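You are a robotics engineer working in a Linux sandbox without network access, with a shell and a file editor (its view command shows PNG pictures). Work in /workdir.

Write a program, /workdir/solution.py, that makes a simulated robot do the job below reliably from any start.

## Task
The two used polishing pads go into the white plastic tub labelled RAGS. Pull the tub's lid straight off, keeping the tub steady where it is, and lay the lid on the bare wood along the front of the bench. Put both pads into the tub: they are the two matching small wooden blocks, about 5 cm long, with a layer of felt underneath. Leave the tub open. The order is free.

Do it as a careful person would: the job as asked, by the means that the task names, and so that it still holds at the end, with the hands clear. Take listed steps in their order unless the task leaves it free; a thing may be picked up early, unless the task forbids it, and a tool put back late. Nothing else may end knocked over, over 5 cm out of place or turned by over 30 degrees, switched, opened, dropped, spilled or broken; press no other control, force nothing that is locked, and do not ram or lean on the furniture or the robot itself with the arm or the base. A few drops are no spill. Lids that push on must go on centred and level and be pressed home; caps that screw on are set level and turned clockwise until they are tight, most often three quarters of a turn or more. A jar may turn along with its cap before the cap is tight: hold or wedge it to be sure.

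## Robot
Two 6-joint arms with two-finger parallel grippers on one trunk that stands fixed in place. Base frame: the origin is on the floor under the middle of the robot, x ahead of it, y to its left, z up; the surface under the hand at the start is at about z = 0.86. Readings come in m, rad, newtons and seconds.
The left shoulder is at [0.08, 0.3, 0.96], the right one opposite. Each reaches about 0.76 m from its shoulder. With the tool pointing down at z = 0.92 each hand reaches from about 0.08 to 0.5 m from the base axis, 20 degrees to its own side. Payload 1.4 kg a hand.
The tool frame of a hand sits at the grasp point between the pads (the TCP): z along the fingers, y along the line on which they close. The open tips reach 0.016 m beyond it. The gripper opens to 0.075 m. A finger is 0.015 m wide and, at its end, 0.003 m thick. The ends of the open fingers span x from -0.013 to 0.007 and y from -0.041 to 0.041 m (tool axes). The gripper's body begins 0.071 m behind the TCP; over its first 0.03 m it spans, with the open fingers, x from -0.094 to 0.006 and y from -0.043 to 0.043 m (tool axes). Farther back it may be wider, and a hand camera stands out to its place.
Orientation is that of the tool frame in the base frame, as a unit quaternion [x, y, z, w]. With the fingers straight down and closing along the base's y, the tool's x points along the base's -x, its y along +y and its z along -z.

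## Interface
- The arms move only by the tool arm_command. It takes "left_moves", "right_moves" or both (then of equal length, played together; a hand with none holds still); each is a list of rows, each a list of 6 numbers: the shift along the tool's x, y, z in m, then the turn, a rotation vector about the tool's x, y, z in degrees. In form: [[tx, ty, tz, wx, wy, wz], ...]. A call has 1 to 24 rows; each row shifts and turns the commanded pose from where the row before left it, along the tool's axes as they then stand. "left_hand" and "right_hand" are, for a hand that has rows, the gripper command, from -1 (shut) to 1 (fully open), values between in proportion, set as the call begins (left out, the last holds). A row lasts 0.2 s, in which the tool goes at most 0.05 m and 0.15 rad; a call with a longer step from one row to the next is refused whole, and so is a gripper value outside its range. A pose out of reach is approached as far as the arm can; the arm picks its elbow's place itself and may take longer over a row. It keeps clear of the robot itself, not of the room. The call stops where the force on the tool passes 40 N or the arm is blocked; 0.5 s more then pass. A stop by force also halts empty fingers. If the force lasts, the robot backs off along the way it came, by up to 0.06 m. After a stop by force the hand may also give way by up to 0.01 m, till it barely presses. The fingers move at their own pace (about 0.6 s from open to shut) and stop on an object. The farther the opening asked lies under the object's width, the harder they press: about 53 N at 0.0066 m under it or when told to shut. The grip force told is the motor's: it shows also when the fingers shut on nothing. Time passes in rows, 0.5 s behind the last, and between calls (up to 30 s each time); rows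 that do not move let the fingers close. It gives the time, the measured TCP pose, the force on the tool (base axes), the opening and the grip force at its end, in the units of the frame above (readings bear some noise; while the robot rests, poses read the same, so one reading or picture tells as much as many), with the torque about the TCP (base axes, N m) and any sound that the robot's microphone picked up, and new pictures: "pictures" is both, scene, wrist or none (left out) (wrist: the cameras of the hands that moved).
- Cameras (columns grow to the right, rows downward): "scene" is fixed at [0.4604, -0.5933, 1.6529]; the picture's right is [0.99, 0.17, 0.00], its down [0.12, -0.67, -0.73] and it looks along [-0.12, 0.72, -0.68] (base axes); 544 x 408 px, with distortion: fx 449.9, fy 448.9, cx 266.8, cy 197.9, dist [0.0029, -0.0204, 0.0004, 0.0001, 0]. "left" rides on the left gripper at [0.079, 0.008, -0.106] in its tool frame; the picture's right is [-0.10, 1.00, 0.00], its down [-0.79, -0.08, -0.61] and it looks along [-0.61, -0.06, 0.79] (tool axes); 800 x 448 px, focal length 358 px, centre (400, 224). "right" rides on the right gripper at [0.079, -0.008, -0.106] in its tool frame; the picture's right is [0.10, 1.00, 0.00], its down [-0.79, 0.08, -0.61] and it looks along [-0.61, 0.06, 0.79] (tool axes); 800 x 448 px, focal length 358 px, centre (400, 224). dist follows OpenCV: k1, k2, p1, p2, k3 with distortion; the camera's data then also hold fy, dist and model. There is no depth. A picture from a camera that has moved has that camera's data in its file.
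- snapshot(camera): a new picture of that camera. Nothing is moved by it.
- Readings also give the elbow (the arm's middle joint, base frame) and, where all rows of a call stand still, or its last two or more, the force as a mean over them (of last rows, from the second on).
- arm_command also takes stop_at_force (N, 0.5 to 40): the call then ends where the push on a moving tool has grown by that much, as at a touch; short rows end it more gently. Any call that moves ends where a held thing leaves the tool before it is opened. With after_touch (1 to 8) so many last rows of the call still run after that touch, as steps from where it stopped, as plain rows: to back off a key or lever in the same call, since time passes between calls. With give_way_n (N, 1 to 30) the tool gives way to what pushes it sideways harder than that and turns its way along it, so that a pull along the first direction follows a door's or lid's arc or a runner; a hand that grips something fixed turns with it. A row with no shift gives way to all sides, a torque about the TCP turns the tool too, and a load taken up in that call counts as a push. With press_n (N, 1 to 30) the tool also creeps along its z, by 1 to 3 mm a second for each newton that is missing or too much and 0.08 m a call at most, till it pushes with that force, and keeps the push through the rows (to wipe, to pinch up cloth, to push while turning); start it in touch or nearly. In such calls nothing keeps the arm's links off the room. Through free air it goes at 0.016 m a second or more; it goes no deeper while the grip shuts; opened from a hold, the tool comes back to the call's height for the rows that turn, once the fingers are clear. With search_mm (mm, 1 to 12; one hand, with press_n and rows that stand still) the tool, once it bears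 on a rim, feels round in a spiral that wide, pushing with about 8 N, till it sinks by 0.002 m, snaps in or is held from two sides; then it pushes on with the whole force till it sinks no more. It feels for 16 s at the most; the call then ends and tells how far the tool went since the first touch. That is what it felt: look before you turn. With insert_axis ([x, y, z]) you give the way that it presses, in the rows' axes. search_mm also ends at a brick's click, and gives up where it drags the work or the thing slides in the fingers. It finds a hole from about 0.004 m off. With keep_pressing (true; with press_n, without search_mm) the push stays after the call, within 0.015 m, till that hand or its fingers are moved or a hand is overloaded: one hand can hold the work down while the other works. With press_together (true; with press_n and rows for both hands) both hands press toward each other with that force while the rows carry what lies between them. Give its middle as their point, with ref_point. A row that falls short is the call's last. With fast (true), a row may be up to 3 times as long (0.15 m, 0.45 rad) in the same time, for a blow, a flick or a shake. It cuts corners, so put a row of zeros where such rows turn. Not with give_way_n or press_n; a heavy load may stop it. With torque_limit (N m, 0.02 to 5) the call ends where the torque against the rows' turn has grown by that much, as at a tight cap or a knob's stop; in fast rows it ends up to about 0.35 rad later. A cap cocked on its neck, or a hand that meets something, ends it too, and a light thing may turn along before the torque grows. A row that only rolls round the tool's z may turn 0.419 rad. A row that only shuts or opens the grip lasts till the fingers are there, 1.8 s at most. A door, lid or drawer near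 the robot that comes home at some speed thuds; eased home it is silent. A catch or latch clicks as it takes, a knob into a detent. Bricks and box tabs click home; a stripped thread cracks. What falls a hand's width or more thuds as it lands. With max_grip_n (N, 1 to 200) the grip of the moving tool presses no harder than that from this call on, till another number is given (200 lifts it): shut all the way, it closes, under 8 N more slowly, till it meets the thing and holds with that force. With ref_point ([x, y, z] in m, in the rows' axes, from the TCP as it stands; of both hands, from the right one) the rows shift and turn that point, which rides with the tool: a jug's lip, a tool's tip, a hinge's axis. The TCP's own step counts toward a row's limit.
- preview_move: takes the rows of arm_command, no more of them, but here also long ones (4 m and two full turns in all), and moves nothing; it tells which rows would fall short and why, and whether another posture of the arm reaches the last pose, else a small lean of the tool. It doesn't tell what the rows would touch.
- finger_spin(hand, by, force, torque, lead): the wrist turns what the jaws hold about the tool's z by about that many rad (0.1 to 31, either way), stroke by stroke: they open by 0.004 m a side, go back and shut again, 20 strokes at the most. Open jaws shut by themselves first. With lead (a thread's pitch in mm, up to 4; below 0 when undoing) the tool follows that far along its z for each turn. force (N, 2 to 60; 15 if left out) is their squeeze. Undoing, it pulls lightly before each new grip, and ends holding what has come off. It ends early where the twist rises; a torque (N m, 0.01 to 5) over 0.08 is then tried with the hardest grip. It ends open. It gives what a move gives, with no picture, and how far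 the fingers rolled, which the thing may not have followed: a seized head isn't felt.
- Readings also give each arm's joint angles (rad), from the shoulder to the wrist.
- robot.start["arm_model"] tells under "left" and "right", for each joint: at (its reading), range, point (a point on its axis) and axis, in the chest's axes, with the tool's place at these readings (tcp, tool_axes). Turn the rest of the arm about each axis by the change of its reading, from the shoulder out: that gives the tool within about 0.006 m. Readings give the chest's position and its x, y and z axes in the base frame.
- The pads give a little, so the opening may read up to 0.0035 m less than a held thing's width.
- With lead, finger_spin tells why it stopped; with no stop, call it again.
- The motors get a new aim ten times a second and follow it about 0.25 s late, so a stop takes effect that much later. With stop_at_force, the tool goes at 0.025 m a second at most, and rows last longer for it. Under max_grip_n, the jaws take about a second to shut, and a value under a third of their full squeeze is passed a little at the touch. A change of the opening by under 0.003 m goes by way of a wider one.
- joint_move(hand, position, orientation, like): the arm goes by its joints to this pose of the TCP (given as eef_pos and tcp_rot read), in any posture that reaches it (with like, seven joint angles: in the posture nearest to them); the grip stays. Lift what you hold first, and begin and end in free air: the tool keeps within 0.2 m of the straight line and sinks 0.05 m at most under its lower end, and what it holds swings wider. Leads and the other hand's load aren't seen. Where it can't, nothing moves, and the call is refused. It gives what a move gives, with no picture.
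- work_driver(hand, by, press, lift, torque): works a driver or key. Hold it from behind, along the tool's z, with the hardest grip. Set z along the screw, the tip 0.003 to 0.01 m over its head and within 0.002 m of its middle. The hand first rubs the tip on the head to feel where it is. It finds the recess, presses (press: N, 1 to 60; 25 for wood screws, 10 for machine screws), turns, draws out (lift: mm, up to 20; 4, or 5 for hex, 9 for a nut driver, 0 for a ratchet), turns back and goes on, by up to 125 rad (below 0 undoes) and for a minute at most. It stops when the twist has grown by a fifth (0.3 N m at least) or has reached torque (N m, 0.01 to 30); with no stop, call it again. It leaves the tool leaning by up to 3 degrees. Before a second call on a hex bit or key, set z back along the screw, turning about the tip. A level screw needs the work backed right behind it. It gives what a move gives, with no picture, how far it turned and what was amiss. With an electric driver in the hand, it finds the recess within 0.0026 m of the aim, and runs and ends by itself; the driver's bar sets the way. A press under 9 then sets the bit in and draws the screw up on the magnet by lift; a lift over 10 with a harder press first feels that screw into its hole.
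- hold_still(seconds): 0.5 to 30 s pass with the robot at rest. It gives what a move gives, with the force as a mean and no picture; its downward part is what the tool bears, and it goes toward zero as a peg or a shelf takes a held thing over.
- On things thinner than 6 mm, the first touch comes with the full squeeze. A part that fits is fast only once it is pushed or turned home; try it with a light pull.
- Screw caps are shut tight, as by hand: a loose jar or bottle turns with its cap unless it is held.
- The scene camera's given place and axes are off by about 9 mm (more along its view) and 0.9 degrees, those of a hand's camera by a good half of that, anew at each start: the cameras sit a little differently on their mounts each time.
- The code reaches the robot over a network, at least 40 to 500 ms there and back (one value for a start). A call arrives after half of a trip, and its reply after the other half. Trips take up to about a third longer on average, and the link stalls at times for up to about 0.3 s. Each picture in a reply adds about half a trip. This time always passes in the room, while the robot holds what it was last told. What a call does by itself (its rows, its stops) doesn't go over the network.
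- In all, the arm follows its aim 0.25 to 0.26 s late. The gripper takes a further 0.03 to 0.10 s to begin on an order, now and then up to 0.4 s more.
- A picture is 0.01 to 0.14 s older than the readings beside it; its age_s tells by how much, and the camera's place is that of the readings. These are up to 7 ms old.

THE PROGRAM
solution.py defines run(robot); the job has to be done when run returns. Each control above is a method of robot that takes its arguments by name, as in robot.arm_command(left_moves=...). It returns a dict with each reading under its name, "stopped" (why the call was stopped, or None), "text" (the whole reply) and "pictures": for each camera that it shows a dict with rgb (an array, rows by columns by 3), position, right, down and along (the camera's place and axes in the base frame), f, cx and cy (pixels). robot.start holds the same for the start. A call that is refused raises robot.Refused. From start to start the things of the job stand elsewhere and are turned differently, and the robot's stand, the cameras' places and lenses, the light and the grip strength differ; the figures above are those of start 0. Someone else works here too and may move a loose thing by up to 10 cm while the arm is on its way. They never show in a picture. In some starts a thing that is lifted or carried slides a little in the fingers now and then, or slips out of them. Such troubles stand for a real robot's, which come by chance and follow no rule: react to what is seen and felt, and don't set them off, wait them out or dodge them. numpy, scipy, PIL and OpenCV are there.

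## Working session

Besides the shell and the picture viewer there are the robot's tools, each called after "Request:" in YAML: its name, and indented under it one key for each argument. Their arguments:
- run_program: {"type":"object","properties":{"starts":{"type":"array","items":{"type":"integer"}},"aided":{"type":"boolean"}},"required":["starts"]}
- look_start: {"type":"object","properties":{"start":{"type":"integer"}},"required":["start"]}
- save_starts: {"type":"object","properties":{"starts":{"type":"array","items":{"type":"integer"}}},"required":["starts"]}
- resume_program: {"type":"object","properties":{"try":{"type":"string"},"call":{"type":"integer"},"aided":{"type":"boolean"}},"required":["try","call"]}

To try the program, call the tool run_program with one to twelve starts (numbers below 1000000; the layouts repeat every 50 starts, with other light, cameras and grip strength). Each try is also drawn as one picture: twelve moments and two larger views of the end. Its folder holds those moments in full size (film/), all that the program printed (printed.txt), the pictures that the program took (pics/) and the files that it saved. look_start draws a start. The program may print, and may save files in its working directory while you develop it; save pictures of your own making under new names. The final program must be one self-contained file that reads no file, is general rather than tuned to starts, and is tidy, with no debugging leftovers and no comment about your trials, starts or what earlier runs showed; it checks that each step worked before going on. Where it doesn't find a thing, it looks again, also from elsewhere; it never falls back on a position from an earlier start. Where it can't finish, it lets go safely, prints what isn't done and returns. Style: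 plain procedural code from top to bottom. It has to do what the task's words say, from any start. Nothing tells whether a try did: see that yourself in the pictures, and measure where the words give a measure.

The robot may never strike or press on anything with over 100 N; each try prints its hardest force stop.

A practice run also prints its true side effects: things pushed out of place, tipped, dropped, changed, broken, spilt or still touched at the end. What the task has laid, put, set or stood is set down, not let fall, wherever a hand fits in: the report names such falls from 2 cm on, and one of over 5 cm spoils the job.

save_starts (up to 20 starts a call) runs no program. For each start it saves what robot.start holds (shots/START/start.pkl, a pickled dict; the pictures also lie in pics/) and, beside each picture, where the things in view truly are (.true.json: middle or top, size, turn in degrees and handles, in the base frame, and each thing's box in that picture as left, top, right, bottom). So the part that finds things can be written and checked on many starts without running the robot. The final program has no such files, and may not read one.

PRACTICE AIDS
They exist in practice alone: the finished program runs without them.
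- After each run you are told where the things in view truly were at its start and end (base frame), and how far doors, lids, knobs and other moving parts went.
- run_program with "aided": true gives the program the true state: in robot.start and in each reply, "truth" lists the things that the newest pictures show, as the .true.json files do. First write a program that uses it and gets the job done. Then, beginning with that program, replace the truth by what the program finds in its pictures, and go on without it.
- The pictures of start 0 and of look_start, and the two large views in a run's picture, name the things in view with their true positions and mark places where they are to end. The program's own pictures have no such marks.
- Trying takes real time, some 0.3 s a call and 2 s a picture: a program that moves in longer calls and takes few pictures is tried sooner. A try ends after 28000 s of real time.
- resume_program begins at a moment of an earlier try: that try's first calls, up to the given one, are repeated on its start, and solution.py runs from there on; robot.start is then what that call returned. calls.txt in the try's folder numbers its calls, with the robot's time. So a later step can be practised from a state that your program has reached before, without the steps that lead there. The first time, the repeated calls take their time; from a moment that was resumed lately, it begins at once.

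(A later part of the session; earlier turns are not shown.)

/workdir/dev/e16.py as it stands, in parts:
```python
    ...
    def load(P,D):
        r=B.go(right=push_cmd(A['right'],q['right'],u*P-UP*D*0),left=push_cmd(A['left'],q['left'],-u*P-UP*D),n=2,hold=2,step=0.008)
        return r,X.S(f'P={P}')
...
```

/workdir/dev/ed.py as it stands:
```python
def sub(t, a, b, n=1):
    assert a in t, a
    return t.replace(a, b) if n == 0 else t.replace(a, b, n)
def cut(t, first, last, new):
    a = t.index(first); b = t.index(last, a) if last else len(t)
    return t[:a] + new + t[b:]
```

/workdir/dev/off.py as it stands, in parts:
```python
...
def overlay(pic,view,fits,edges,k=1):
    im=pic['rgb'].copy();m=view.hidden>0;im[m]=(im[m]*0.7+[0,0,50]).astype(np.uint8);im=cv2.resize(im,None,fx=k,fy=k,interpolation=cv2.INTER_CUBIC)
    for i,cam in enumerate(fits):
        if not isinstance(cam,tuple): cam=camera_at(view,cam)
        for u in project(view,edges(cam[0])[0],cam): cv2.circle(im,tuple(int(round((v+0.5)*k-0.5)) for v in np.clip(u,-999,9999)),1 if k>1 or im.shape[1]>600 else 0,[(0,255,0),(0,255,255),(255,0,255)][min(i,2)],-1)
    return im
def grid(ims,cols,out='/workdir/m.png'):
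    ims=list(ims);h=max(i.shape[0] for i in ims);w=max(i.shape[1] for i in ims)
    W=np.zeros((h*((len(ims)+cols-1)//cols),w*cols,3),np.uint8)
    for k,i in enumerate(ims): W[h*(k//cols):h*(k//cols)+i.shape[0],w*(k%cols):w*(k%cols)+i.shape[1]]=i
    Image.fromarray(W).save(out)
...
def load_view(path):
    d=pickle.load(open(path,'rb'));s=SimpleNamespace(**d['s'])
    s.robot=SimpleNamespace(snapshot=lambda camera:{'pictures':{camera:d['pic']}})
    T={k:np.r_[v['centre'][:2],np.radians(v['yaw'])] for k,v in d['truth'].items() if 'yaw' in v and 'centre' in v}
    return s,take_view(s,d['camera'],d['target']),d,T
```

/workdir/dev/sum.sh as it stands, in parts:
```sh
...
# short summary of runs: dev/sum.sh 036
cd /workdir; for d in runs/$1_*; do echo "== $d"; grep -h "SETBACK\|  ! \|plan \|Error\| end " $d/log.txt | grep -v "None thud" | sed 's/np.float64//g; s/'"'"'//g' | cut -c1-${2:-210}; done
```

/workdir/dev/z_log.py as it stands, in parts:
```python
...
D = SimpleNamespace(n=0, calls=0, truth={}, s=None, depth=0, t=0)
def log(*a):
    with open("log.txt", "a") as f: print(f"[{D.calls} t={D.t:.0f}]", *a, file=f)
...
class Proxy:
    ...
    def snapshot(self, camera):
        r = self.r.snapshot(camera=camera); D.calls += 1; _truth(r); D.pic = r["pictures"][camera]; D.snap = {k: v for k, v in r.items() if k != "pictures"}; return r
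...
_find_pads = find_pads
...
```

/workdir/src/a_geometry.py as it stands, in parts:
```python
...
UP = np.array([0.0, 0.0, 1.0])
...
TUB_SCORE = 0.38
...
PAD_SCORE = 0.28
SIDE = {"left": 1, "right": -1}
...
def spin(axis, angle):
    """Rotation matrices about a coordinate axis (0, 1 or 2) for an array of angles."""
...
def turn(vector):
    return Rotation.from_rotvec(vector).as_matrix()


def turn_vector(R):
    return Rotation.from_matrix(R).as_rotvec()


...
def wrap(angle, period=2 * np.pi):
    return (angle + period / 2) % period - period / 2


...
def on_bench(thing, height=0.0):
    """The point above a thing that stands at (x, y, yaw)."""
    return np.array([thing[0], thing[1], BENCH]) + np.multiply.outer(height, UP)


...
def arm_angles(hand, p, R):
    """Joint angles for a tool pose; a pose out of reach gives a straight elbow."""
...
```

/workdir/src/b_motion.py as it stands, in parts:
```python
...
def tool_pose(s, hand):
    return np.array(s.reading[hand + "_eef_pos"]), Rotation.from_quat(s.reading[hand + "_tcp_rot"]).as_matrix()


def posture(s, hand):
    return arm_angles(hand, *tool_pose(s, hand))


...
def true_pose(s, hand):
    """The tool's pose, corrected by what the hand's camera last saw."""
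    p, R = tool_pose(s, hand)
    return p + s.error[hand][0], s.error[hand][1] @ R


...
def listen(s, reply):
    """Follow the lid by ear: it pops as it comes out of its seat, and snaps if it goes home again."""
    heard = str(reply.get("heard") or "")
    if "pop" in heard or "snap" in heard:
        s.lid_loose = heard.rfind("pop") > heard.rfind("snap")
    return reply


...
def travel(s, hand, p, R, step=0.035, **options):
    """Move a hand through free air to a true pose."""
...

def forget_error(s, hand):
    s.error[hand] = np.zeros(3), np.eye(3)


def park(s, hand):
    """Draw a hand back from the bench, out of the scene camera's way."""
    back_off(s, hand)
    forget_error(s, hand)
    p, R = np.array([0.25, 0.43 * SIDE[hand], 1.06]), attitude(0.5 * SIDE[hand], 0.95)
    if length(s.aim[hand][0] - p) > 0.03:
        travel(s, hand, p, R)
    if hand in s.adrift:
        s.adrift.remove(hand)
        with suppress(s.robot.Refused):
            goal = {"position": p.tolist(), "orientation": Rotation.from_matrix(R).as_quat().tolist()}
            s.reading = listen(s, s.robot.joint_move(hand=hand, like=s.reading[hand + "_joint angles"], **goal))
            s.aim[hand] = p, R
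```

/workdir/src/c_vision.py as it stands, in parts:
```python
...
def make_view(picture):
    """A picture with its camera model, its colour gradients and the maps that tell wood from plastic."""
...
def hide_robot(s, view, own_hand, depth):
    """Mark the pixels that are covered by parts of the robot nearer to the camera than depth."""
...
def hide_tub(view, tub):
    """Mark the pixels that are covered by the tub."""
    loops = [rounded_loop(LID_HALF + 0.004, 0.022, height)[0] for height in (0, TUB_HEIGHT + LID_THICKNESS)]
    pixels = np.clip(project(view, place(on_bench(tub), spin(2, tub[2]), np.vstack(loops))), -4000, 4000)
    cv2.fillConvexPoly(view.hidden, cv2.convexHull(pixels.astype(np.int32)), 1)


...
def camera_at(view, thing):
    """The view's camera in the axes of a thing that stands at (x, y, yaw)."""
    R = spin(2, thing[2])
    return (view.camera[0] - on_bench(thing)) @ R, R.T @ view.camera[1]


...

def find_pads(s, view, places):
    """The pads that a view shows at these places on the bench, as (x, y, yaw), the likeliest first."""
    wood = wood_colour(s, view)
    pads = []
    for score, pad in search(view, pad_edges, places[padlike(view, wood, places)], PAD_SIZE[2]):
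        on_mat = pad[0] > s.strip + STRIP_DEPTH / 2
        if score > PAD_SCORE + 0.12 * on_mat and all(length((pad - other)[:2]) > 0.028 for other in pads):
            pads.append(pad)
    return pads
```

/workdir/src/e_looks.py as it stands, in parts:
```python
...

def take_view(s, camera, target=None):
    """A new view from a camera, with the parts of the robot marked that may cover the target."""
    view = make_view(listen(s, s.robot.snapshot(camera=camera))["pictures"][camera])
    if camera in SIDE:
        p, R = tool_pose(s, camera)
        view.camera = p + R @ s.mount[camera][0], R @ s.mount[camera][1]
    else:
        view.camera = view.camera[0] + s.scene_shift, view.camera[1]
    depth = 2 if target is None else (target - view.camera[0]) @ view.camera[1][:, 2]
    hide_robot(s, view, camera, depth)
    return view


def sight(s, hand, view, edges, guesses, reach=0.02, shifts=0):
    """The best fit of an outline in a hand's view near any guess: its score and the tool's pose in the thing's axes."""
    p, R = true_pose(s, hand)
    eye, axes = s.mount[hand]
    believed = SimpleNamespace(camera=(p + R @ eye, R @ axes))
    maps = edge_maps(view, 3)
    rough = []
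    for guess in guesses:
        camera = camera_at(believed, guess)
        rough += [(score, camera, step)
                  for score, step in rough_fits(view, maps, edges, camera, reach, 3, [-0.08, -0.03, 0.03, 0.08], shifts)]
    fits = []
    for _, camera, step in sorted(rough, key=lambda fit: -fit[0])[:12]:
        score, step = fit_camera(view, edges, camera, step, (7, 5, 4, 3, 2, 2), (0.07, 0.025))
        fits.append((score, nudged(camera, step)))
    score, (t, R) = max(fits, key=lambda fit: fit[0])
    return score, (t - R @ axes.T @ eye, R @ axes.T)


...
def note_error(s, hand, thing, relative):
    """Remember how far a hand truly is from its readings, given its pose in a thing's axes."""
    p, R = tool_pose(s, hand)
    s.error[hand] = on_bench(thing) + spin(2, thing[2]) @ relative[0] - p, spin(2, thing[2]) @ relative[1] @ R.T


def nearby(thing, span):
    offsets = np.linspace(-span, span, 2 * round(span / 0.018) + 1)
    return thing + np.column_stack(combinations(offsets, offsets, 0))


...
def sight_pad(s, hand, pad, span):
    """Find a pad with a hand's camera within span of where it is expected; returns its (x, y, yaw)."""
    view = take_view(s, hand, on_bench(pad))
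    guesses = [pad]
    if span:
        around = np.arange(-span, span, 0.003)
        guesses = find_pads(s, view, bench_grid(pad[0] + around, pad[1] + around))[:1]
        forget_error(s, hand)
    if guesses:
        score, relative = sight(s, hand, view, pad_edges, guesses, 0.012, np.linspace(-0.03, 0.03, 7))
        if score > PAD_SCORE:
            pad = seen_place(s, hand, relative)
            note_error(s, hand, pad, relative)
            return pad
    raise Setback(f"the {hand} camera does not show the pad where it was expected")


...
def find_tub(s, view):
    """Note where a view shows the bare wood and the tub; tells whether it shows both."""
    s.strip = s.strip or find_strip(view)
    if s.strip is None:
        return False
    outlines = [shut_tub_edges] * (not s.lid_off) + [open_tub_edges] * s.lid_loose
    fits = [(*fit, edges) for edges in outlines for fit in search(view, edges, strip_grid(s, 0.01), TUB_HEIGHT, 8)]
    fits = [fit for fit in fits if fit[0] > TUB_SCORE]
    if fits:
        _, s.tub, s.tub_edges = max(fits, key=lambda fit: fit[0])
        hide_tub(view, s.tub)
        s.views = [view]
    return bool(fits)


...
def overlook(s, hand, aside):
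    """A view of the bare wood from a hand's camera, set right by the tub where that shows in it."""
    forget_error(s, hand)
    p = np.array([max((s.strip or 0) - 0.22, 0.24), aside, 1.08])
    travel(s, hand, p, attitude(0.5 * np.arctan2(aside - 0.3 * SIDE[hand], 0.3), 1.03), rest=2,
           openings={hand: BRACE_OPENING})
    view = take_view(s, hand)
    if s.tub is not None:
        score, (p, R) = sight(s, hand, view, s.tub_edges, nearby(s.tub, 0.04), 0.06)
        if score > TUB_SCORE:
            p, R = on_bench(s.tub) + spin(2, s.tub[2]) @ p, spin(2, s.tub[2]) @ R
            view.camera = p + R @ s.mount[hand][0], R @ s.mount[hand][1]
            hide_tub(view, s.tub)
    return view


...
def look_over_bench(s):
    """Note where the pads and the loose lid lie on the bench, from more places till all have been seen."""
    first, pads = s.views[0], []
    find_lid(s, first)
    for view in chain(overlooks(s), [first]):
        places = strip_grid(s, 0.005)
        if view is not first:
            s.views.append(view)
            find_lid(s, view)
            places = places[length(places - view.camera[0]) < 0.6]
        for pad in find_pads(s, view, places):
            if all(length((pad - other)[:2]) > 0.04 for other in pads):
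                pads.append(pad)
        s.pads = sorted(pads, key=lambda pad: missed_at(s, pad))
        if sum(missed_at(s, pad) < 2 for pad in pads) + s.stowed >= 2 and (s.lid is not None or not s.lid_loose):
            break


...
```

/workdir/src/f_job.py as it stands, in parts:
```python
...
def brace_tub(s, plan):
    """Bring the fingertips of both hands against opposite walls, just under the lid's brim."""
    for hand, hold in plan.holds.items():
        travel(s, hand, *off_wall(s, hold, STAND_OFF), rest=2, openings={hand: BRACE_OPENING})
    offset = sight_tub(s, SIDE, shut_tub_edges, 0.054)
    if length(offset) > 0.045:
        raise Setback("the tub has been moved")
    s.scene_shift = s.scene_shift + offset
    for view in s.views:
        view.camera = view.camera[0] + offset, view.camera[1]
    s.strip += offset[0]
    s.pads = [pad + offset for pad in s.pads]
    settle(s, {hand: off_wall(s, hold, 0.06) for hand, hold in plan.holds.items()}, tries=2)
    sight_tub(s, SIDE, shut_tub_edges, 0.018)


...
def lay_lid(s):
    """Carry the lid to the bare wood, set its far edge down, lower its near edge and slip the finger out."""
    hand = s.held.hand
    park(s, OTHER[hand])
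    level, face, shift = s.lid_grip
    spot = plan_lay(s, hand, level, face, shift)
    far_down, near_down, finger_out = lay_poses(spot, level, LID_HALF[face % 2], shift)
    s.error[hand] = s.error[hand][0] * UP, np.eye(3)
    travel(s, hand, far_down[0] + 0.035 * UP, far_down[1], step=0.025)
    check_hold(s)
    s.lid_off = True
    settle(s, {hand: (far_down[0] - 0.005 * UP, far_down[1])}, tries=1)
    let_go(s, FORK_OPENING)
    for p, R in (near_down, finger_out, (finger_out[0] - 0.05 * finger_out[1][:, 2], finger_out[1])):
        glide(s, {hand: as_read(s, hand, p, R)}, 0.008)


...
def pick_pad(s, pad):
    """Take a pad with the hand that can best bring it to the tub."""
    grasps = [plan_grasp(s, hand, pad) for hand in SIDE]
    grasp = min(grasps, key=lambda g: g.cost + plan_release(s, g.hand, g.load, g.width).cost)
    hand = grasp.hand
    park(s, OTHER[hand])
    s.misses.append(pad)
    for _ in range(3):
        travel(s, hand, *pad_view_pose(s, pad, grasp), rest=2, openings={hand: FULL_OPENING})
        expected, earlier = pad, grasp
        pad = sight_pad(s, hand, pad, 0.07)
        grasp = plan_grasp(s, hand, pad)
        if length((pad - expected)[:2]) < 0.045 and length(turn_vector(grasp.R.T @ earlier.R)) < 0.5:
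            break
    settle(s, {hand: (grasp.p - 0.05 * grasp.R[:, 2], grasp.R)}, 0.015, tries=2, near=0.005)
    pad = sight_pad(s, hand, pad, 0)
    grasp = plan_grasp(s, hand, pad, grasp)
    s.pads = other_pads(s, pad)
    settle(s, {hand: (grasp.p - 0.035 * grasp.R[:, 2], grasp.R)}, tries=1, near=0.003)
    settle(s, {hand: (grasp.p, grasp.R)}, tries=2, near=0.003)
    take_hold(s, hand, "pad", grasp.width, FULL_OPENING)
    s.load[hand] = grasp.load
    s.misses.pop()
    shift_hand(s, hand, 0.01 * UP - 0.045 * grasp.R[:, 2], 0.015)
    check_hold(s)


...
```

```bash
cd /workdir && sed 's/np.float64//g; s/array//g' runs/042_start14/log.txt | grep -v "settle\|press\|release" | awk '/ lift_lid$/,0' | cut -c1-170 | grep -v "search\|after\|look_" | head -50
```

```text
[29 t=47] lift_lid
[36 t=56]   grip right 0 -> 0.0058 50.6 true tcp [0.586 0.001 1.016]
[39 t=59]   v08 sight right open_tub_edges score 0.53 h 0.181 at [0.591 0.068 2.96 ] vs truth [-22.   3.] -0deg dz -16.4 tilt 9.5 (0.4s)
[43 t=66]   grip right 0.026 -> 0.0259 0.0 true tcp [ 0.579 -0.021  1.015]
[46 t=70]   grip right 0 -> 0.0061 51.0 true tcp [ 0.585 -0.006  1.016]
[48 t=72] lay_lid
[50 t=78]   lay at [ 0.592 -0.28   0.   ] strip 0.592
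[53 t=86]   grip right 0.026 -> 0.0263 0.1 true tcp [ 0.56  -0.285  0.917]
[61 t=99]   v10 sight right open_tub_edges score 0.61 h 0.209 at [0.598 0.086 3.001] vs truth [-15.  21.] 2deg dz -11.9 tilt 4.9 (0.9s)
[61 t=99]   v10 pads 2: 0.45[-14.   1.  -1.] 0.45[-18.   0.  -1.] 0.41[-13.   0.  -0.] 0.23[-36.  26.  -1.]
[61 t=99] pick_pad
[61 t=99]   grasp left cost 0.97 az 5.62 pitch 0.86 w 0.052
[61 t=99]   grasp right cost 0.00 az 0.91 pitch 1.13 w 0.032
[63 t=104]   v11 pads 1: 0.37[24. 34.  1.] 0.33FALSE[ 0.57 -0.07  1.02] 0.27FALSE[ 0.49 -0.09  1.64] 0.24FALSE[ 0.49 -0.14  1.63]
[63 t=104]   v11 sight right pad_edges score 0.42 h 0.076 at [ 0.559 -0.09   0.965] vs truth [10. 19.] 2deg dz -10.3 tilt 1.3 (0.2s)
[63 t=104]   grasp right cost 0.00 az 0.97 pitch 1.13 w 0.032
[65 t=107]   v12 sight right pad_edges score 0.39 h 0.064 at [ 0.555 -0.096  1.004] vs truth [ 6. 13.] 5deg dz -13.5 tilt 2.4 (0.2s)
[65 t=107]   grasp right cost 0.00 az 1.00 pitch 1.13 w 0.032
[69 t=114]   grip right 0 -> 0.0313 51.7 true tcp [ 0.554 -0.097  0.884]
[71 t=115] stow_pad
[73 t=118]   v13 sight right open_tub_edges score 0.57 h 0.201 at [0.61  0.095 3.009] vs truth [-3. 30.] 2deg dz -15.4 tilt 5.6 (0.5s)
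[77 t=128]    ! None thud
[77 t=128]   grip right 0.044 -> 0.0439 0.0 true tcp [0.59  0.095 1.02 ]
[83 t=139]   v15 sight right open_tub_edges score 0.60 h 0.209 at [0.6   0.089 3.006] vs truth [-14.  21.] 2deg dz -11.5 tilt 5.0 (0.8s)
[83 t=139]   v15 pads 1: 0.47[-18.  -0.  -1.] 0.19[  3.  35. -41.] 0.19FALSE[0.48 0.13 1.61] 0.18[-19.   0. -32.]
[83 t=139] pick_pad
[83 t=139]   grasp left cost 21.75 az -0.09 pitch 0.65 w 0.032
[83 t=139]   grasp right cost 0.64 az 0.27 pitch 0.79 w 0.032
[85 t=143]   v16 pads 0: 0.18FALSE[0.73 0.01 0.37] 0.17FALSE[ 0.74 -0.02  1.25] 0.13FALSE[ 0.74 -0.03  2.58] 0.13FALSE[0.61 0.02 1.61]
[85 t=143]   SETBACK in pick_pad the right camera does not show the pad where it was expected
[90 t=151]   v18 sight right open_tub_edges score 0.59 h 0.209 at [0.599 0.09  3.011] vs truth [-15.  22.] 3deg dz -11.7 tilt 5.1 (0.8s)
[90 t=151]   v18 pads 1: 0.42[-19.  -1.  -1.] 0.20FALSE[0.56 0.21 1.4 ] 0.19[  3.  35. -41.] 0.19FALSE[0.44 0.16 2.77]
[90 t=151] pick_pad
[90 t=151]   grasp left cost 21.58 az -0.10 pitch 0.65 w 0.032
[90 t=151]   grasp right cost 0.61 az 0.26 pitch 0.79 w 0.032
[92 t=156]   v19 pads 0: 0.14FALSE[ 0.61 -0.    1.61] 0.13FALSE[ 0.6  -0.    1.62] 0.10[-37.   7. -73.] 0.09[  3.   0. -31.]
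[92 t=156]   SETBACK in pick_pad the right camera does not show the pad where it was expected
[97 t=164]   v21 sight right open_tub_edges score 0.60 h 0.206 at [0.6   0.09  3.015] vs truth [-14.  22.] 3deg dz -12.4 tilt 4.9 (0.7s)
[97 t=164]   v21 pads 1: 0.44[-19.  -3.  -1.] 0.20FALSE[ 0.68 -0.02  1.19] 0.18FALSE[0.57 0.21 1.52] 0.18FALSE[0.45 0.1  3.08]
[99 t=168]   v22 sight right open_tub_edges score 0.29 h 0.203 at [ 0.681 -0.007  2.856] vs truth [ 67. -75.] -6deg dz -15.7 tilt 2.3 (0.6s)
[99 t=168]   v22 pads 1: 0.31FALSE[ 0.5  -0.67  1.66] 0.25FALSE[ 0.69 -0.16  1.62] 0.24FALSE[ 0.55 -0.6   1.54] 0.19FALSE[ 0.76 -0.19  1.19]
[99 t=168] pick_pad
[99 t=168]   grasp left cost 43.64 az 4.92 pitch 0.86 w 0.032
[99 t=168]   grasp right cost 0.10 az 4.80 pitch 0.93 w 0.032
[101 t=173]   v23 pads 0: 0.23FALSE[ 0.5  -0.67  1.65] 0.23FALSE[ 0.49 -0.6   1.64] 0.20FALSE[ 0.49 -0.7   1.64] 0.18FALSE[ 0.49 -0.74  1.52]
[101 t=173]   SETBACK in pick_pad the right camera does not show the pad where it was expected
[106 t=181]   v25 sight right open_tub_edges score 0.60 h 0.207 at [0.6   0.09  3.014] vs truth [-14.  22.] 3deg dz -12.2 tilt 4.8 (0.7s)
[106 t=181]   v25 pads 1: 0.38[-20.  -2.  -1.] 0.26FALSE[0.48 0.25 1.61] 0.20FALSE[ 0.68 -0.02  1.19] 0.18FALSE[0.48 0.14 1.6 ]
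[108 t=184]   v26 sight right open_tub_edges score 0.28 h 0.204 at [ 0.685 -0.005  2.856] vs truth [ 71. -73.] -6deg dz -14.4 tilt 2.3 (0.6s)
[108 t=184]   v26 pads 2: 0.29FALSE[ 0.55 -0.6   1.66] 0.28FALSE[ 0.5  -0.66  1.67] 0.24FALSE[ 0.64 -0.17  1.62] 0.24FALSE[ 0.68 -0.16  1.62]
```

```bash
cd /workdir && cat > dev/t42.py <<'E'
exec(open('/workdir/dev/off.py').read())
ims=[]
for a in sys.argv[1:]:
    s,v,d,T=load_view(f'/workdir/runs/{a}.pkl')
    fits=[] if d['target'] is None else [np.r_[d['target'][:2],0]]
    ims.append(overlay(d['pic'],v,fits,pad_edges))
    print(a,d['camera'],tool_pose(s,d['camera'])[0] if d['camera'] in SIDE else '',d['target'])
grid([cv2.resize(i,None,fx=.85,fy=.85) for i in ims],2)
E
python3 dev/t42.py 042_start14/v16 042_start14/v19 042_start14/v22 042_start14/v11
```

```text
042_start14/v16 right [ 0.582 -0.09   0.997] [ 0.667 -0.065  0.86 ]
042_start14/v19 right [ 0.594 -0.088  0.986] [ 0.666 -0.066  0.86 ]
042_start14/v22 right [ 0.374 -0.338  1.079] None
042_start14/v11 right [ 0.498 -0.152  0.946] [ 0.535 -0.108  0.86 ]
```

View /workdir/m.png

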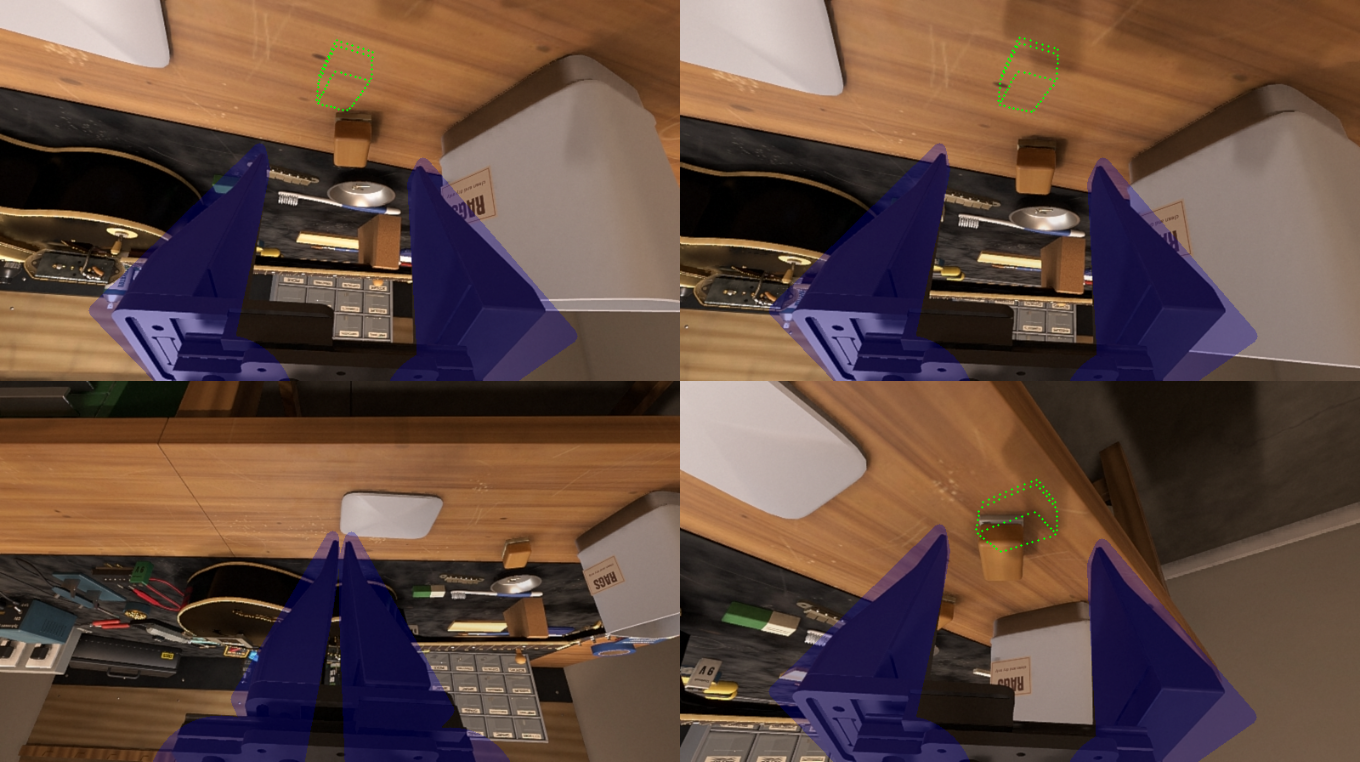

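```bash
cd /workdir && cat > dev/t43.py <<'E'
exec(open('/workdir/dev/off.py').read())
out=[]
for r in sys.argv[2:]:
  for f in sorted(glob.glob(f'/workdir/runs/{r}/v*.pkl')):
    d=pickle.load(open(f,'rb'))
    if d['camera'] not in SIDE or d['stage'] in ('pick_pad',): continue
    s,v,d,T=load_view(f); h=d['camera']
    if s.tub is None or d['truth']['white tub']['tilt']>1: continue
    e=open_tub_edges if (s.lid_off or s.held) else shut_tub_edges
    if d['stage']=='look_over_bench': forget_error(s,h)
    sc,rel=sight(s,h,v,e,nearby(s.tub,0.04),0.06 if d['stage']=='look_over_bench' else 0.03)
    if sc<0.42: continue
    t=T['white tub'].copy(); t[2]=s.tub[2]+wrap(t[2]-s.tub[2],np.pi)
    true=on_bench(t)+spin(2,t[2])@rel[0], spin(2,t[2])@rel[1]
    out.append(dict(run=f.split('/')[3],f=f[-7:-4],hand=h,stage=d['stage'],q=posture(s,h),read=tool_pose(s,h),true=true,tub_off=s.tub-t,score=sc))
pickle.dump(out,open(sys.argv[1],'wb')); print(len(out))
E
(OMP_NUM_THREADS=1 python3 dev/t43.py /tmp/e1.pkl 037_start6 038_start10 038_start11 038_start8 &  OMP_NUM_THREADS=1 python3 dev/t43.py /tmp/e2.pkl 038_start15 038_start2 041_start14; wait)
cat > dev/t44.py <<'E'
exec(open('/workdir/dev/off.py').read())
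O=sum([pickle.load(open(f,'rb')) for f in glob.glob('/tmp/e?.pkl')],[])
np.set_printoptions(precision=1,suppress=True,linewidth=170)
last=None
for o in sorted(O,key=lambda o:(o['run'],o['hand'],o['f'])):
    dq=arm_angles(o['hand'],*o['true'])-o['q']
    key=(o['run'],o['hand'],o['stage'])
    if key==last: continue
    last=key
    print(o['run'][4:],o['hand'][0],o['f'],o['stage'][:9].ljust(9),'dp',((o['true'][0]-o['read'][0])*1000).round(),'base',np.degrees(turn_vector(o['true'][1]@o['read'][1].T)),'tool',np.degrees(turn_vector(o['read'][1].T@o['true'][1])),'dq',np.degrees(dq))
E
python3 dev/t44.py
```

```text
42
33
start6 l v04 brace_tub dp [ 0. -3. -4.] base [ 0.1 -1.2 -0.1] tool [-0.1 -0.2  1.2] dq [-0.4  1.2 -0.3 -1.2 -0.2  0.9]
start6 r v03 look_over dp [ 2. -5. 11.] base [-0.4  0.1 -1.3] tool [0.9 0.1 0.9] dq [-0.9  1.1 -3.5  2.7  0.4  0.2]
start6 r v05 brace_tub dp [-1. -1.  3.] base [ 1.2  1.6 -1.4] tool [-0.3 -1.4  1.9] dq [-0.2 -0.6  1.3 -1.8  1.2  3. ]
start6 r v09 look_over dp [ 7. -2.  8.] base [-0.5  0.5 -1.3] tool [1.  0.6 1. ] dq [-1.1  2.4 -3.9  2.2  0.2  0.2]
start6 r v15 stow_pad  dp [ 2. -1.  4.] base [-0.2 -0.4 -1.4] tool [ 0.9 -0.4  1.1] dq [ 0.1  0.6 -1.4  0.8  1.   1.1]
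start6 r v17 look_over dp [ 4. -6.  7.] base [-0.1 -0.1 -0.7] tool [ 0.5 -0.1  0.6] dq [-1.8  0.6 -2.   1.2 -0.3 -1. ]
start6 r v20 stow_pad  dp [2. 1. 2.] base [-0.  -0.9 -1.9] tool [ 1.  -0.9  1.6] dq [ 0.5  0.2 -0.4 -0.1  1.6  1.9]
start6 r v22 look_over dp [ 5. -5.  7.] base [-0.2  0.  -0.8] tool [0.5 0.1 0.6] dq [-1.6  1.1 -2.5  1.5 -0.2 -0.7]
start10 l v04 brace_tub dp [ 4.  5. -3.] base [-4.7  3.9 -1.2] tool [-0.1  1.2 -6.1] dq [ 0.3  3.  -2.  -0.9  1.5 -6. ]
start10 l v12 stow_pad  dp [ 1.  3. -6.] base [-2.5  3.1  1.1] tool [-0.5  4.  -0.9] dq [ 2.6  2.2 -1.6  1.8  3.5  0.2]
start10 r v03 look_over dp [-13.  11.  22.] base [ 1.6 -1.5 -2.6] tool [ 0.2 -1.7  2.9] dq [ 4.2 -0.5 -4.6  4.2  2.7  6.3]
start10 r v05 brace_tub dp [-21.  -2.   4.] base [ 0.2 -0.9  1.3] tool [ 0.1 -1.3 -0.8] dq [ 0.4 -4.6  8.9 -5.9 -0.8  0.6]
start10 r v09 look_over dp [-4.  5.  7.] base [ 2.6 -2.5 -1.5] tool [-1.1 -2.9  2.4] dq [ 1.  -2.5  1.1 -1.6  0.3  2.8]
start10 r v18 stow_pad  dp [-11.   7.  -1.] base [ 2.9 -1.5 -1.4] tool [-0.8 -2.2  2.7] dq [ 1.6 -4.9  9.4 -6.4  1.3  3.1]
start10 r v22 look_over dp [-8.  6.  7.] base [ 2.5 -2.5 -2.1] tool [-0.8 -3.   2.7] dq [ 1.9 -3.1  1.6 -1.3  1.   4. ]
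start11 l v04 brace_tub dp [-1.  5.  4.] base [-3.7  2.6  2. ] tool [ 1.6 -1.2 -4.5] dq [ 1.3 -0.1  1.3 -2.3  1.6 -5.4]
start11 l v17 stow_pad  dp [-1. -2.  3.] base [-4.9 -2.   3.4] tool [ 2.3 -0.5 -5.8] dq [ 2.2 -1.8  1.  -1.1  3.1 -3.5]
start11 r v03 look_over dp [ 4. -5. 16.] base [-3.2  0.3 -0. ] tool [ 2.7  0.9 -1.4] dq [-0.   3.5 -6.6  5.1  2.  -1. ]
start11 r v05 brace_tub dp [ 3.  1. -3.] base [ 0.1  1.  -0.9] tool [ 0. -1.  1.] dq [-0.   0.6  0.1 -0.3  1.   0.7]
start11 r v09 look_over dp [ 22. -15.   4.] base [-1.4  0.8  2.2] tool [ 0.   1.  -2.6] dq [-7.7  2.9 -2.8 -0.4 -3.6 -9.5]
start11 r v12 stow_pad  dp [ 1. -7. -0.] base [-1.2 -1.   0.6] tool [ 0.7 -1.  -1.2] dq [-0.2 -1.5  2.6 -1.4  1.1 -1.5]
start11 r v14 look_over dp [ 15. -10.   4.] base [-1.6  0.5  1.2] tool [ 0.8  0.8 -1.7] dq [-4.5  2.3 -2.5  0.3 -1.4 -5.7]
start15 l v04 brace_tub dp [-1.  6. -1.] base [-0.3 -2.7 -0. ] tool [ 0.7 -0.5  2.6] dq [ 0.9 -0.5  1.2 -1.3  0.8  2.2]
start15 l v17 stow_pad  dp [ 1.  0. -2.] base [ 2.1  1.3 -4.3] tool [1.1 1.8 4.5] dq [ 0.2  1.8 -2.   1.9  1.3  4.5]
start15 r v03 look_over dp [-2.  3. 15.] base [ 1.1 -0.7  0.3] tool [-1.  -0.9  0.2] dq [ 0.7  0.4 -3.6  2.1 -0.2  0.6]
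start15 r v05 brace_tub dp [-19.  -5.   7.] base [ 0.5 -2.1  0.3] tool [-1.6  0.4 -1.4] dq [-0.7 -2.9  4.  -3.8 -1.   0.6]
start15 r v09 look_over dp [-1.  3.  4.] base [ 2.2 -1.5  0.3] tool [-1.8 -1.9  0.6] dq [ 0.1 -1.7  0.6 -1.4 -0.8  0.1]
start15 r v12 stow_pad  dp [-10.  10.   2.] base [ 2.1 -1.1 -0.5] tool [-0.9 -1.9  1.3] dq [ 2.  -1.   1.9 -2.4  1.4  2.3]
start15 r v14 look_over dp [-4.  6.  5.] base [ 1.9 -1.6 -0.6] tool [-1.1 -1.9  1.3] dq [ 1.9 -1.4  0.3 -0.8  0.6  2.5]
start2 l v04 brace_tub dp [20. 32. -2.] base [ 0.6  5.3 -1.6] tool [ 3.  -1.6 -4.4] dq [  3.9   1.1 -10.6  23.3   5.4   9. ]
start2 r v03 look_over dp [-3.  4. 17.] base [ 1.2 -0.9 -0.1] tool [-0.8 -1.1  0.6] dq [ 0.9  0.1 -3.9  2.6  0.   1.2]
start2 r v05 brace_tub dp [-11.  -4.   5.] base [ 0.3 -1.8  1.6] tool [ 0.6 -1.7 -1.6] dq [-0.6  0.3  1.2 -8.7 -2.   5.6]
start2 r v09 look_over dp [-8. -3.  8.] base [ 2.3 -2.1 -0. ] tool [-1.6 -2.5  0.9] dq [-0.4 -3.7  1.3 -0.5 -1.   0.1]
start2 r v12 stow_pad  dp [-4.  2.  6.] base [ 1.7 -2.1 -0.4] tool [ 1.7 -2.  -0.7] dq [ 0.5 -3.7  4.9 -4.3  0.1  1.1]
start2 r v14 look_over dp [-3.  2.  5.] base [ 1.6 -2.4  0.3] tool [-1.1 -2.7  0.3] dq [ 0.5 -2.5  1.5 -1.8 -0.   0.3]
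start2 r v21 stow_pad  dp [-2.  1.  7.] base [ 1.4 -1.9 -0.1] tool [ 1.4 -1.7 -0.8] dq [ 0.2 -2.7  3.  -2.9 -0.   0.5]
start2 r v23 look_over dp [-1.  1.  5.] base [ 2.  -2.1  0.4] tool [-1.5 -2.4  0.4] dq [-0.2 -2.3  1.2 -1.8 -0.8 -0.3]
start8 l v04 brace_tub dp [-0. 13.  5.] base [-3.6  2.8 -0.6] tool [ 2.4  1.7 -3.5] dq [  1.6   9.  -16.6  16.    3.2   4.9]
start8 r v03 look_over dp [-4. -2. 16.] base [-2.  -1.9 -0.1] tool [ 2.1 -1.5 -1.1] dq [ 2.2 -0.1 -3.6  3.2  3.5  0.7]
start8 r v05 brace_tub dp [-10.  -7.   7.] base [ 0.7 -1.5 -1.2] tool [ 1.6  1.2 -0.5] dq [ 1.1 -1.3  2.3 -2.6  2.3 -0.8]
start8 r v09 look_over dp [ 3. -3.  4.] base [-1.  -2.7  0.9] tool [ 0.9 -2.5 -1.5] dq [ 0.4 -1.4  0.9 -1.6  1.7 -1.6]
start8 r v13 stow_pad  dp [2. 5. 4.] base [-1.2 -2.2  0. ] tool [ 1.5 -1.8 -1. ] dq [ 1.2  0.1 -0.5 -0.9  2.4 -0.3]
start8 r v15 look_over dp [ 1. -2.  3.] base [-0.9 -2.7  0.4] tool [ 1.  -2.5 -1. ] dq [ 0.9 -1.5  1.  -1.5  2.1 -0.5]
start8 r v18 stow_pad  dp [3. 6. 4.] base [-1.1 -2.1  0.2] tool [ 1.3 -1.6 -1.2] dq [ 1.2  0.6 -1.4 -0.5  2.3 -0.4]
start8 r v20 look_over dp [ 1. -1.  4.] base [-1.1 -2.6  0.4] tool [ 1.2 -2.4 -1.1] dq [ 1.2 -1.4  0.8 -1.2  2.4 -0.3]
start14 l v04 look_over dp [-5.  7.  2.] base [0.1 3.2 1.7] tool [-0.2  3.2 -1.8] dq [ 1.3  1.5 -2.9  4.4  1.1 -1. ]
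start14 l v05 brace_tub dp [ 5.  6. -2.] base [-1.4  4.3  0. ] tool [-0.   0.5 -4.5] dq [ 0.6  1.9 -2.6  3.   1.  -2.2]
start14 l v09 lifted ri dp [ 6.  6. -5.] base [-1.2  4.6 -0.2] tool [-0.4  0.7 -4.6] dq [ 0.7  2.5 -3.8  3.6  1.2 -2.4]
start14 l v13 look_over dp [-1. 11. -6.] base [-0.8  2.6  0.2] tool [ 1.1  2.4 -0.8] dq [2.8 0.3 0.5 1.1 2.8 1.6]
start14 r v03 look_over dp [  4. -14.   1.] base [-3.   5.4 -2. ] tool [2.6 5.9 1. ] dq [-2.2  6.2 -8.5  8.4  0.7 -0.4]
start14 r v06 brace_tub dp [ 20.  -7. -12.] base [ 1.1  8.7 -1.1] tool [ 0.7 -1.6  8.6] dq [-0.9  3.9 -4.6  4.2  0.5  5.3]
start14 r v12 look_over dp [ -1.  -7. -10.] base [-1.8  4.8 -3.6] tool [2.5 5.  2.8] dq [-0.8  3.7 -2.8  4.5  1.1  2.6]
start14 r v18 stow_pad  dp [  2.  -9. -13.] base [-1.9  5.4 -3.2] tool [2.5 5.7 2.1] dq [ -0.9   8.1 -12.5  10.4   0.8   2.1]
start14 r v20 look_over dp [  2. -10. -10.] base [-1.5  5.1 -2.7] tool [1.7 5.3 2.2] dq [-2.   4.1 -3.4  4.6 -0.2  0.8]
```

```bash
cd /workdir && python3 - <<'E'
exec(open('dev/ed.py').read())
t=open('src/b_motion.py').read()
t=cut(t,"def forget_error","def park",'''def forget_error(s, hand):
    """Keep only the part of a hand's error that changes little with its posture: its height and its lean."""
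    shift, twist = s.error[hand]
    s.error[hand] = np.clip(shift * UP, -0.015, 0.015), turn(np.clip(turn_vector(twist) * [1, 1, 0], -0.1, 0.1))


''')
open('src/b_motion.py','w').write(t)

t=open('src/e_looks.py').read()
t=cut(t,"def take_view","def sight(",'''def hand_camera(s, hand, p, R):
    return p + R @ s.mount[hand][0], R @ s.mount[hand][1]


def take_view(s, camera, target=None):
    """A new view from a camera, with the parts of the robot marked that may cover the target."""
    view = make_view(listen(s, s.robot.snapshot(camera=camera))["pictures"][camera])
    if camera in SIDE:
        view.camera = hand_camera(s, camera, *tool_pose(s, camera))
    else:
        view.camera = view.camera[0] + s.scene_shift, view.camera[1]
    hide_robot(s, view, camera, 2 if target is None else (target - view.camera[0]) @ view.camera[1][:, 2])
    if camera in SIDE:
        view.camera = hand_camera(s, camera, *true_pose(s, camera))
    return view


''')
t=sub(t,'''    p, R = true_pose(s, hand)
    eye, axes = s.mount[hand]
    believed = SimpleNamespace(camera=(p + R @ eye, R @ axes))
''','''    eye, axes = s.mount[hand]
''')
t=sub(t,"camera_at(believed, guess)","camera_at(view, guess)")
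t=sub(t,'''[:1]
        forget_error(s, hand)
''','''[:1]
''')
t=cut(t,"        score, (p, R) = sight(s, hand, view, s.tub_edges","            hide_tub(view, s.tub)\n    return view",'''        score, relative = sight(s, hand, view, s.tub_edges, nearby(s.tub, 0.04), 0.06)
        if score > TUB_SCORE:
            note_error(s, hand, s.tub, relative)
            view.camera = hand_camera(s, hand, *true_pose(s, hand))
''')
t=sub(t,"0.3), 1.03), rest=2,","0.3), 1.05), rest=2,")
t=sub(t,'''        for pad in find_pads(s, view, places):''','''        for pad in find_pads(s, view, places, PAD_SCORE + 0.05):''')
t=sub(t,'''pad[1] + around))[:1]''','''pad[1] + around), PAD_SCORE)[:1]''')
open('src/e_looks.py','w').write(t)

t=open('src/c_vision.py').read()
t=sub(t,"def find_pads(s, view, places):","def find_pads(s, view, places, least):")
t=sub(t,"score > PAD_SCORE + 0.12 * on_mat","score > least + 0.1 * on_mat")
open('src/c_vision.py','w').write(t)

t=open('src/f_job.py').read()
t=sub(t,"    s.error[hand] = s.error[hand][0] * UP, np.eye(3)\n","    forget_error(s, hand)\n")
t=sub(t,'''    for hand, hold in plan.holds.items():
        travel(''','''    for hand, hold in plan.holds.items():
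        forget_error(s, hand)
        travel(''')
t=sub(t,'''    for _ in range(3):
        travel(s, hand, *pad_view_pose''','''    forget_error(s, hand)
    for _ in range(3):
        travel(s, hand, *pad_view_pose''')
open('src/f_job.py','w').write(t)
t=open('dev/z_log.py').read()
t=sub(t,"def find_pads(s, view, places):\n    D.fits = None; pads = _find_pads(s, view, places)","def find_pads(s, view, places, least):\n    D.fits = None; pads = _find_pads(s, view, places, least)")
open('dev/z_log.py','w').write(t)
E
dev/build.sh dev/z_log.py; cat > dev/lg.sh <<'E'
#!/bin/bash
# dev/lg.sh RUN FROM TO [width]: log lines of calls FROM..TO
sed 's/np.float64//g; s/array//g; s/'"'"'//g' /workdir/runs/$1/log.txt | awk -F'[][ ]' -v a=$2 -v b=$3 '$2>=a && $2<=b' | cut -c1-${4:-170}
E
chmod +x dev/lg.sh
```

```text
1555 solution.py
```

Request:
run_program:
  starts: [14]
  aided: true

```text
start 14: the program ran to its end; ended at 530 s after 287 calls; force stops 0; side effects: none; picture: runs/043_start14/film.png
truly, at the start (base frame, m): white tub middle [0.609, 0.063, 0.935], turned -11.0 degrees; bench front strip top [0.605, -0.55, 0.86], turned -90.0 degrees; felt oil pad middle [0.685, -0.065, 0.874], turned -164.0 degrees; felt wax pad middle [0.549, -0.109, 0.874], turned -127.0 degrees; white tub lid middle [0.609, 0.063, 1.014], turned -11.0 degrees; oil dish middle [0.795, 0.28, 0.874], turned -90.0 degrees; sanding block middle [0.815, 0.37, 0.878], turned -2.0 degrees; guitar bridge middle [0.795, -0.115, 0.869], turned -10.0 degrees; bone nut blank middle [0.835, 0.195, 0.866], turned -82.0 degrees
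truly, at the end (base frame, m): white tub middle [0.627, 0.069, 0.935], turned -6.0 degrees; bench front strip top [0.605, -0.55, 0.86], turned -90.0 degrees; white tub lid middle [0.593, 0.256, 0.863], turned 74.0 degrees
truly, parts that move: pickup selector switch turns from -22 (shut) to 22 (open) degrees: -0 at the start, -0 to -0 on the way, -0 at the end; low E tuning key turns from 0 (shut) to 360 (open) degrees: -0 at the start, -0 to -0 on the way, -0 at the end; A tuning key turns from 0 (shut) to 360 (open) degrees: -0 at the start, -0 to -0 on the way, -0 at the end; D tuning key turns from 0 (shut) to 360 (open) degrees: -0 at the start, -0 to -0 on the way, -0 at the end; first new fret slides from 0 (shut) to 2 (open) mm: 0 at the start, 0 to 0 on the way, 0 at the end; second new fret slides from 0 (shut) to 2 (open) mm: 0 at the start, 0 to 0 on the way, 0 at the end; high E tuning key turns from 0 (shut) to 360 (open) degrees: 0 at the start, 0 to 0 on the way, 0 at the end
Setback: the lid has slipped out of the right hand.
Setback: stopped in row 1 (right hand): the held thing left the tool; the commanded pose is now the measured one.
Setback: the right hand did not get hold of the lid.
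Setback: the right hand did not get hold of the lid.
Setback: the right hand did not get hold of the lid.
Setback: the right camera does not show the pad where it was expected.
```

```bash
cd /workdir && dev/lg.sh 043_start14 12 125 150 | grep -v "search\|release\|look_\|press\|pads"
```

```text
[12 t=23]   v05 sight right shut_tub_edges score 0.53 h 0.133 at [0.586 0.069 2.952] vs truth [-23.   6.] 0deg dz -9.2 tilt 8.6 (0.8s)
[14 t=29]   settle 2 {right: ([-1.,  0.,  3.]), left: ([-0., -1.,  1.])}
[15 t=29]   v06 sight left shut_tub_edges score 0.56 h 0.132 at [0.604 0.056 2.957] vs truth [-5. -7.] 0deg dz -2.7 tilt 4.6 (0.5s)
[16 t=29]   v07 sight right shut_tub_edges score 0.57 h 0.137 at [0.587 0.071 2.963] vs truth [-22.   8.] 1deg dz -14.0 tilt 8.5 (0.5s)
[17 t=29]   after brace_tub ite tub:[0.609, 0.063, 0.935]y-11t0 tub lid:[0.609, 0.063, 1.014]y-11t0 oil pad:[0.685, -0.065, 0.874]y-164t0 wax pad:[0.5
[17 t=29] loosen_lid
[20 t=36]   settle 3 {right: ([ 0.,  0., -1.]), left: ([-0., -1., -4.])}
[22 t=38]   settle 2 {right: ([ 1., -2.,  1.]), left: ([ 1.,  3., -1.])}
[25 t=43]   grip right 0.011 -> 0.0108 0.1 true tcp [ 0.586 -0.     1.001]
[26 t=44]    ! None pop
[26 t=44]   grip right 0.015 -> 0.0148 0.1 true tcp [ 0.585 -0.     1.001]
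[29 t=48]   after loosen_lid ite tub:[0.611, 0.064, 0.935]y-11t0 tub lid:[0.611, 0.064, 1.015]y-11t0 oil pad:[0.685, -0.065, 0.874]y-164t0 wax pad:[0.
[29 t=48] lift_lid
[33 t=53]   settle 2 {right: ([-0., -1.,  5.])}
[35 t=56]   settle 2 {right: ([-0., -1.,  2.])}
[36 t=57]   grip right 0 -> 0.0058 50.9 true tcp [0.585 0.001 1.015]
[38 t=60]   settle 2 {right: ([-1., -0.,  4.])}
[38 t=60]   SETBACK in lift_lid the lid has slipped out of the right hand
[39 t=60]   after lift_lid ite tub:[0.612, 0.065, 0.935]y-11t0 tub lid:[0.612, 0.071, 1.014]y-10t0 oil pad:[0.685, -0.065, 0.874]y-164t0 wax pad:[0.54
[40 t=61]    ! stopped in row 1 (right hand): the held thing left the tool; the commanded pose is now the measured one None
[44 t=69]   rebase left None
[48 t=79]   v09 sight right shut_tub_edges score 0.54 h 0.222 at [0.597 0.086 2.988] vs truth [-15.  22.] 2deg dz -8.0 tilt 5.5 (0.8s)
[50 t=83]   v10 sight right shut_tub_edges score 0.59 h 0.218 at [0.593 0.074 3.02 ] vs truth [-19.  10.] 4deg dz -6.2 tilt 4.7 (0.7s)
[53 t=91]   v11 sight left shut_tub_edges score 0.27 h 0.224 at [0.614 0.139 2.998] vs truth [ 2. 75.] 3deg dz 1.6 tilt 3.3 (0.9s)
[55 t=96]   v12 sight left shut_tub_edges score 0.46 h 0.223 at [0.612 0.056 2.98 ] vs truth [ 0. -8.] 2deg dz 1.2 tilt 4.2 (0.9s)
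[56 t=100]   plan 1.09 right {right: (79, skew, 0, pitch, -0.06, roll, 1, shift, 0.0, half, 0.047), left: (-101, skew, 36, pitch, -0.0, roll, -1, shif
[56 t=100] brace_tub
[59 t=110]   v13 sight left shut_tub_edges score 0.47 h 0.127 at [0.607 0.056 2.972] vs truth [-5. -8.] 1deg dz -3.6 tilt 4.6 (1.0s)
[60 t=110]   v14 sight right shut_tub_edges score 0.54 h 0.129 at [0.589 0.072 2.966] vs truth [-23.   8.] 1deg dz -9.7 tilt 8.9 (0.8s)
[62 t=116]   settle 2 {right: ([ 0., -1., -1.]), left: ([ 1., -1., -1.])}
[63 t=116]   v15 sight left shut_tub_edges score 0.51 h 0.128 at [0.606 0.058 2.971] vs truth [-6. -6.] 1deg dz -5.3 tilt 5.0 (0.4s)
[64 t=116]   v16 sight right shut_tub_edges score 0.50 h 0.136 at [0.591 0.068 2.969] vs truth [-21.   4.] 1deg dz -11.9 tilt 8.6 (0.5s)
[65 t=116]   after brace_tub ite tub:[0.612, 0.064, 0.935]y-11t0 tub lid:[0.612, 0.071, 1.014]y-11t0 oil pad:[0.685, -0.065, 0.874]y-164t0 wax pad:[0.
[65 t=116] loosen_lid
[67 t=121]   settle 2 {right: ([-0.,  0., -0.]), left: ([-0., -1., -0.])}
[69 t=124]   settle 2 {right: ([ 1., -1., -1.]), left: ([ 1.,  2., -1.])}
[73 t=129]   after loosen_lid ite tub:[0.614, 0.064, 0.935]y-10t0 tub lid:[0.615, 0.071, 1.014]y-10t0 oil pad:[0.685, -0.065, 0.874]y-164t0 wax pad:[0
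[73 t=129] lift_lid
[77 t=134]   settle 2 {right: ([-1.,  1.,  3.])}
[79 t=137]   settle 2 {right: ([ 0., -1.,  4.])}
[80 t=139]   grip right 0 -> 0.0 39.2 true tcp [0.59  0.004 1.012]
[81 t=140]   grip right 0.026 -> 0.0259 0.1 true tcp [0.591 0.004 1.012]
[81 t=140]   SETBACK in lift_lid the right hand did not get hold of the lid
[82 t=140]   after lift_lid ite tub:[0.615, 0.066, 0.935]y-10t0 tub lid:[0.616, 0.074, 1.014]y-10t0 oil pad:[0.685, -0.065, 0.874]y-164t0 wax pad:[0.5
[89 t=157]   v18 sight right shut_tub_edges score 0.54 h 0.217 at [0.601 0.088 3.001] vs truth [-15.  22.] 2deg dz -8.1 tilt 5.6 (0.7s)
[91 t=162]   v19 sight right shut_tub_edges score 0.56 h 0.215 at [0.598 0.076 3.014] vs truth [-18.  10.] 3deg dz -6.6 tilt 5.0 (0.6s)
[94 t=168]   v20 sight left shut_tub_edges score 0.29 h 0.229 at [0.648 0.137 3.048] vs truth [32. 71.] 5deg dz 3.9 tilt 2.9 (0.8s)
[96 t=173]   v21 sight left shut_tub_edges score 0.44 h 0.227 at [0.618 0.058 2.957] vs truth [ 2. -8.] -1deg dz 2.7 tilt 3.9 (0.7s)
[97 t=177]   plan 2.09 right {right: (79, skew, 0, pitch, -0.06, roll, 1, shift, 0.0, half, 0.047), left: (-101, skew, 36, pitch, -0.0, roll, -1, shif
[97 t=177] brace_tub
[100 t=187]   v22 sight left shut_tub_edges score 0.49 h 0.125 at [0.61  0.058 2.985] vs truth [-6. -8.] 1deg dz -4.3 tilt 4.9 (0.8s)
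[101 t=187]   v23 sight right shut_tub_edges score 0.57 h 0.129 at [0.592 0.074 2.973] vs truth [-24.   8.] 0deg dz -8.8 tilt 8.9 (0.9s)
[103 t=193]   settle 2 {right: ([ 1., -1., -1.]), left: ([ 2.,  2., -1.])}
[104 t=193]   v24 sight left shut_tub_edges score 0.46 h 0.128 at [0.61  0.062 2.986] vs truth [-6. -4.] 1deg dz -5.0 tilt 5.3 (0.4s)
[105 t=193]   v25 sight right shut_tub_edges score 0.54 h 0.136 at [0.594 0.07  2.969] vs truth [-22.   4.] 0deg dz -10.6 tilt 9.1 (0.4s)
[106 t=193]   after brace_tub ite tub:[0.616, 0.066, 0.935]y-10t0 tub lid:[0.616, 0.074, 1.014]y-10t0 oil pad:[0.685, -0.065, 0.874]y-164t0 wax pad:[0
[106 t=193] loosen_lid
[109 t=200]   settle 3 {right: ([-1.,  1., -4.]), left: ([ 0., -1.,  0.])}
[111 t=202]   settle 2 {right: ([-1., -0.,  2.]), left: ([ 1.,  0., -1.])}
[115 t=208]   after loosen_lid ite tub:[0.617, 0.067, 0.935]y-10t0 tub lid:[0.618, 0.075, 1.014]y-9t0 oil pad:[0.685, -0.065, 0.874]y-164t0 wax pad:[0
[115 t=208] lift_lid
[119 t=212]   settle 2 {right: ([ 0., -1.,  2.])}
[121 t=215]   settle 2 {right: ([ 1., -1.,  4.])}
[122 t=217]   grip right 0 -> 0.0 39.6 true tcp [0.593 0.005 1.016]
[123 t=218]   grip right 0.026 -> 0.0259 0.1 true tcp [0.593 0.005 1.015]
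[123 t=218]   SETBACK in lift_lid the right hand did not get hold of the lid
[124 t=218]   after lift_lid ite tub:[0.618, 0.068, 0.935]y-10t0 tub lid:[0.618, 0.076, 1.014]y-9t0 oil pad:[0.685, -0.065, 0.874]y-164t0 wax pad:[0.5
```

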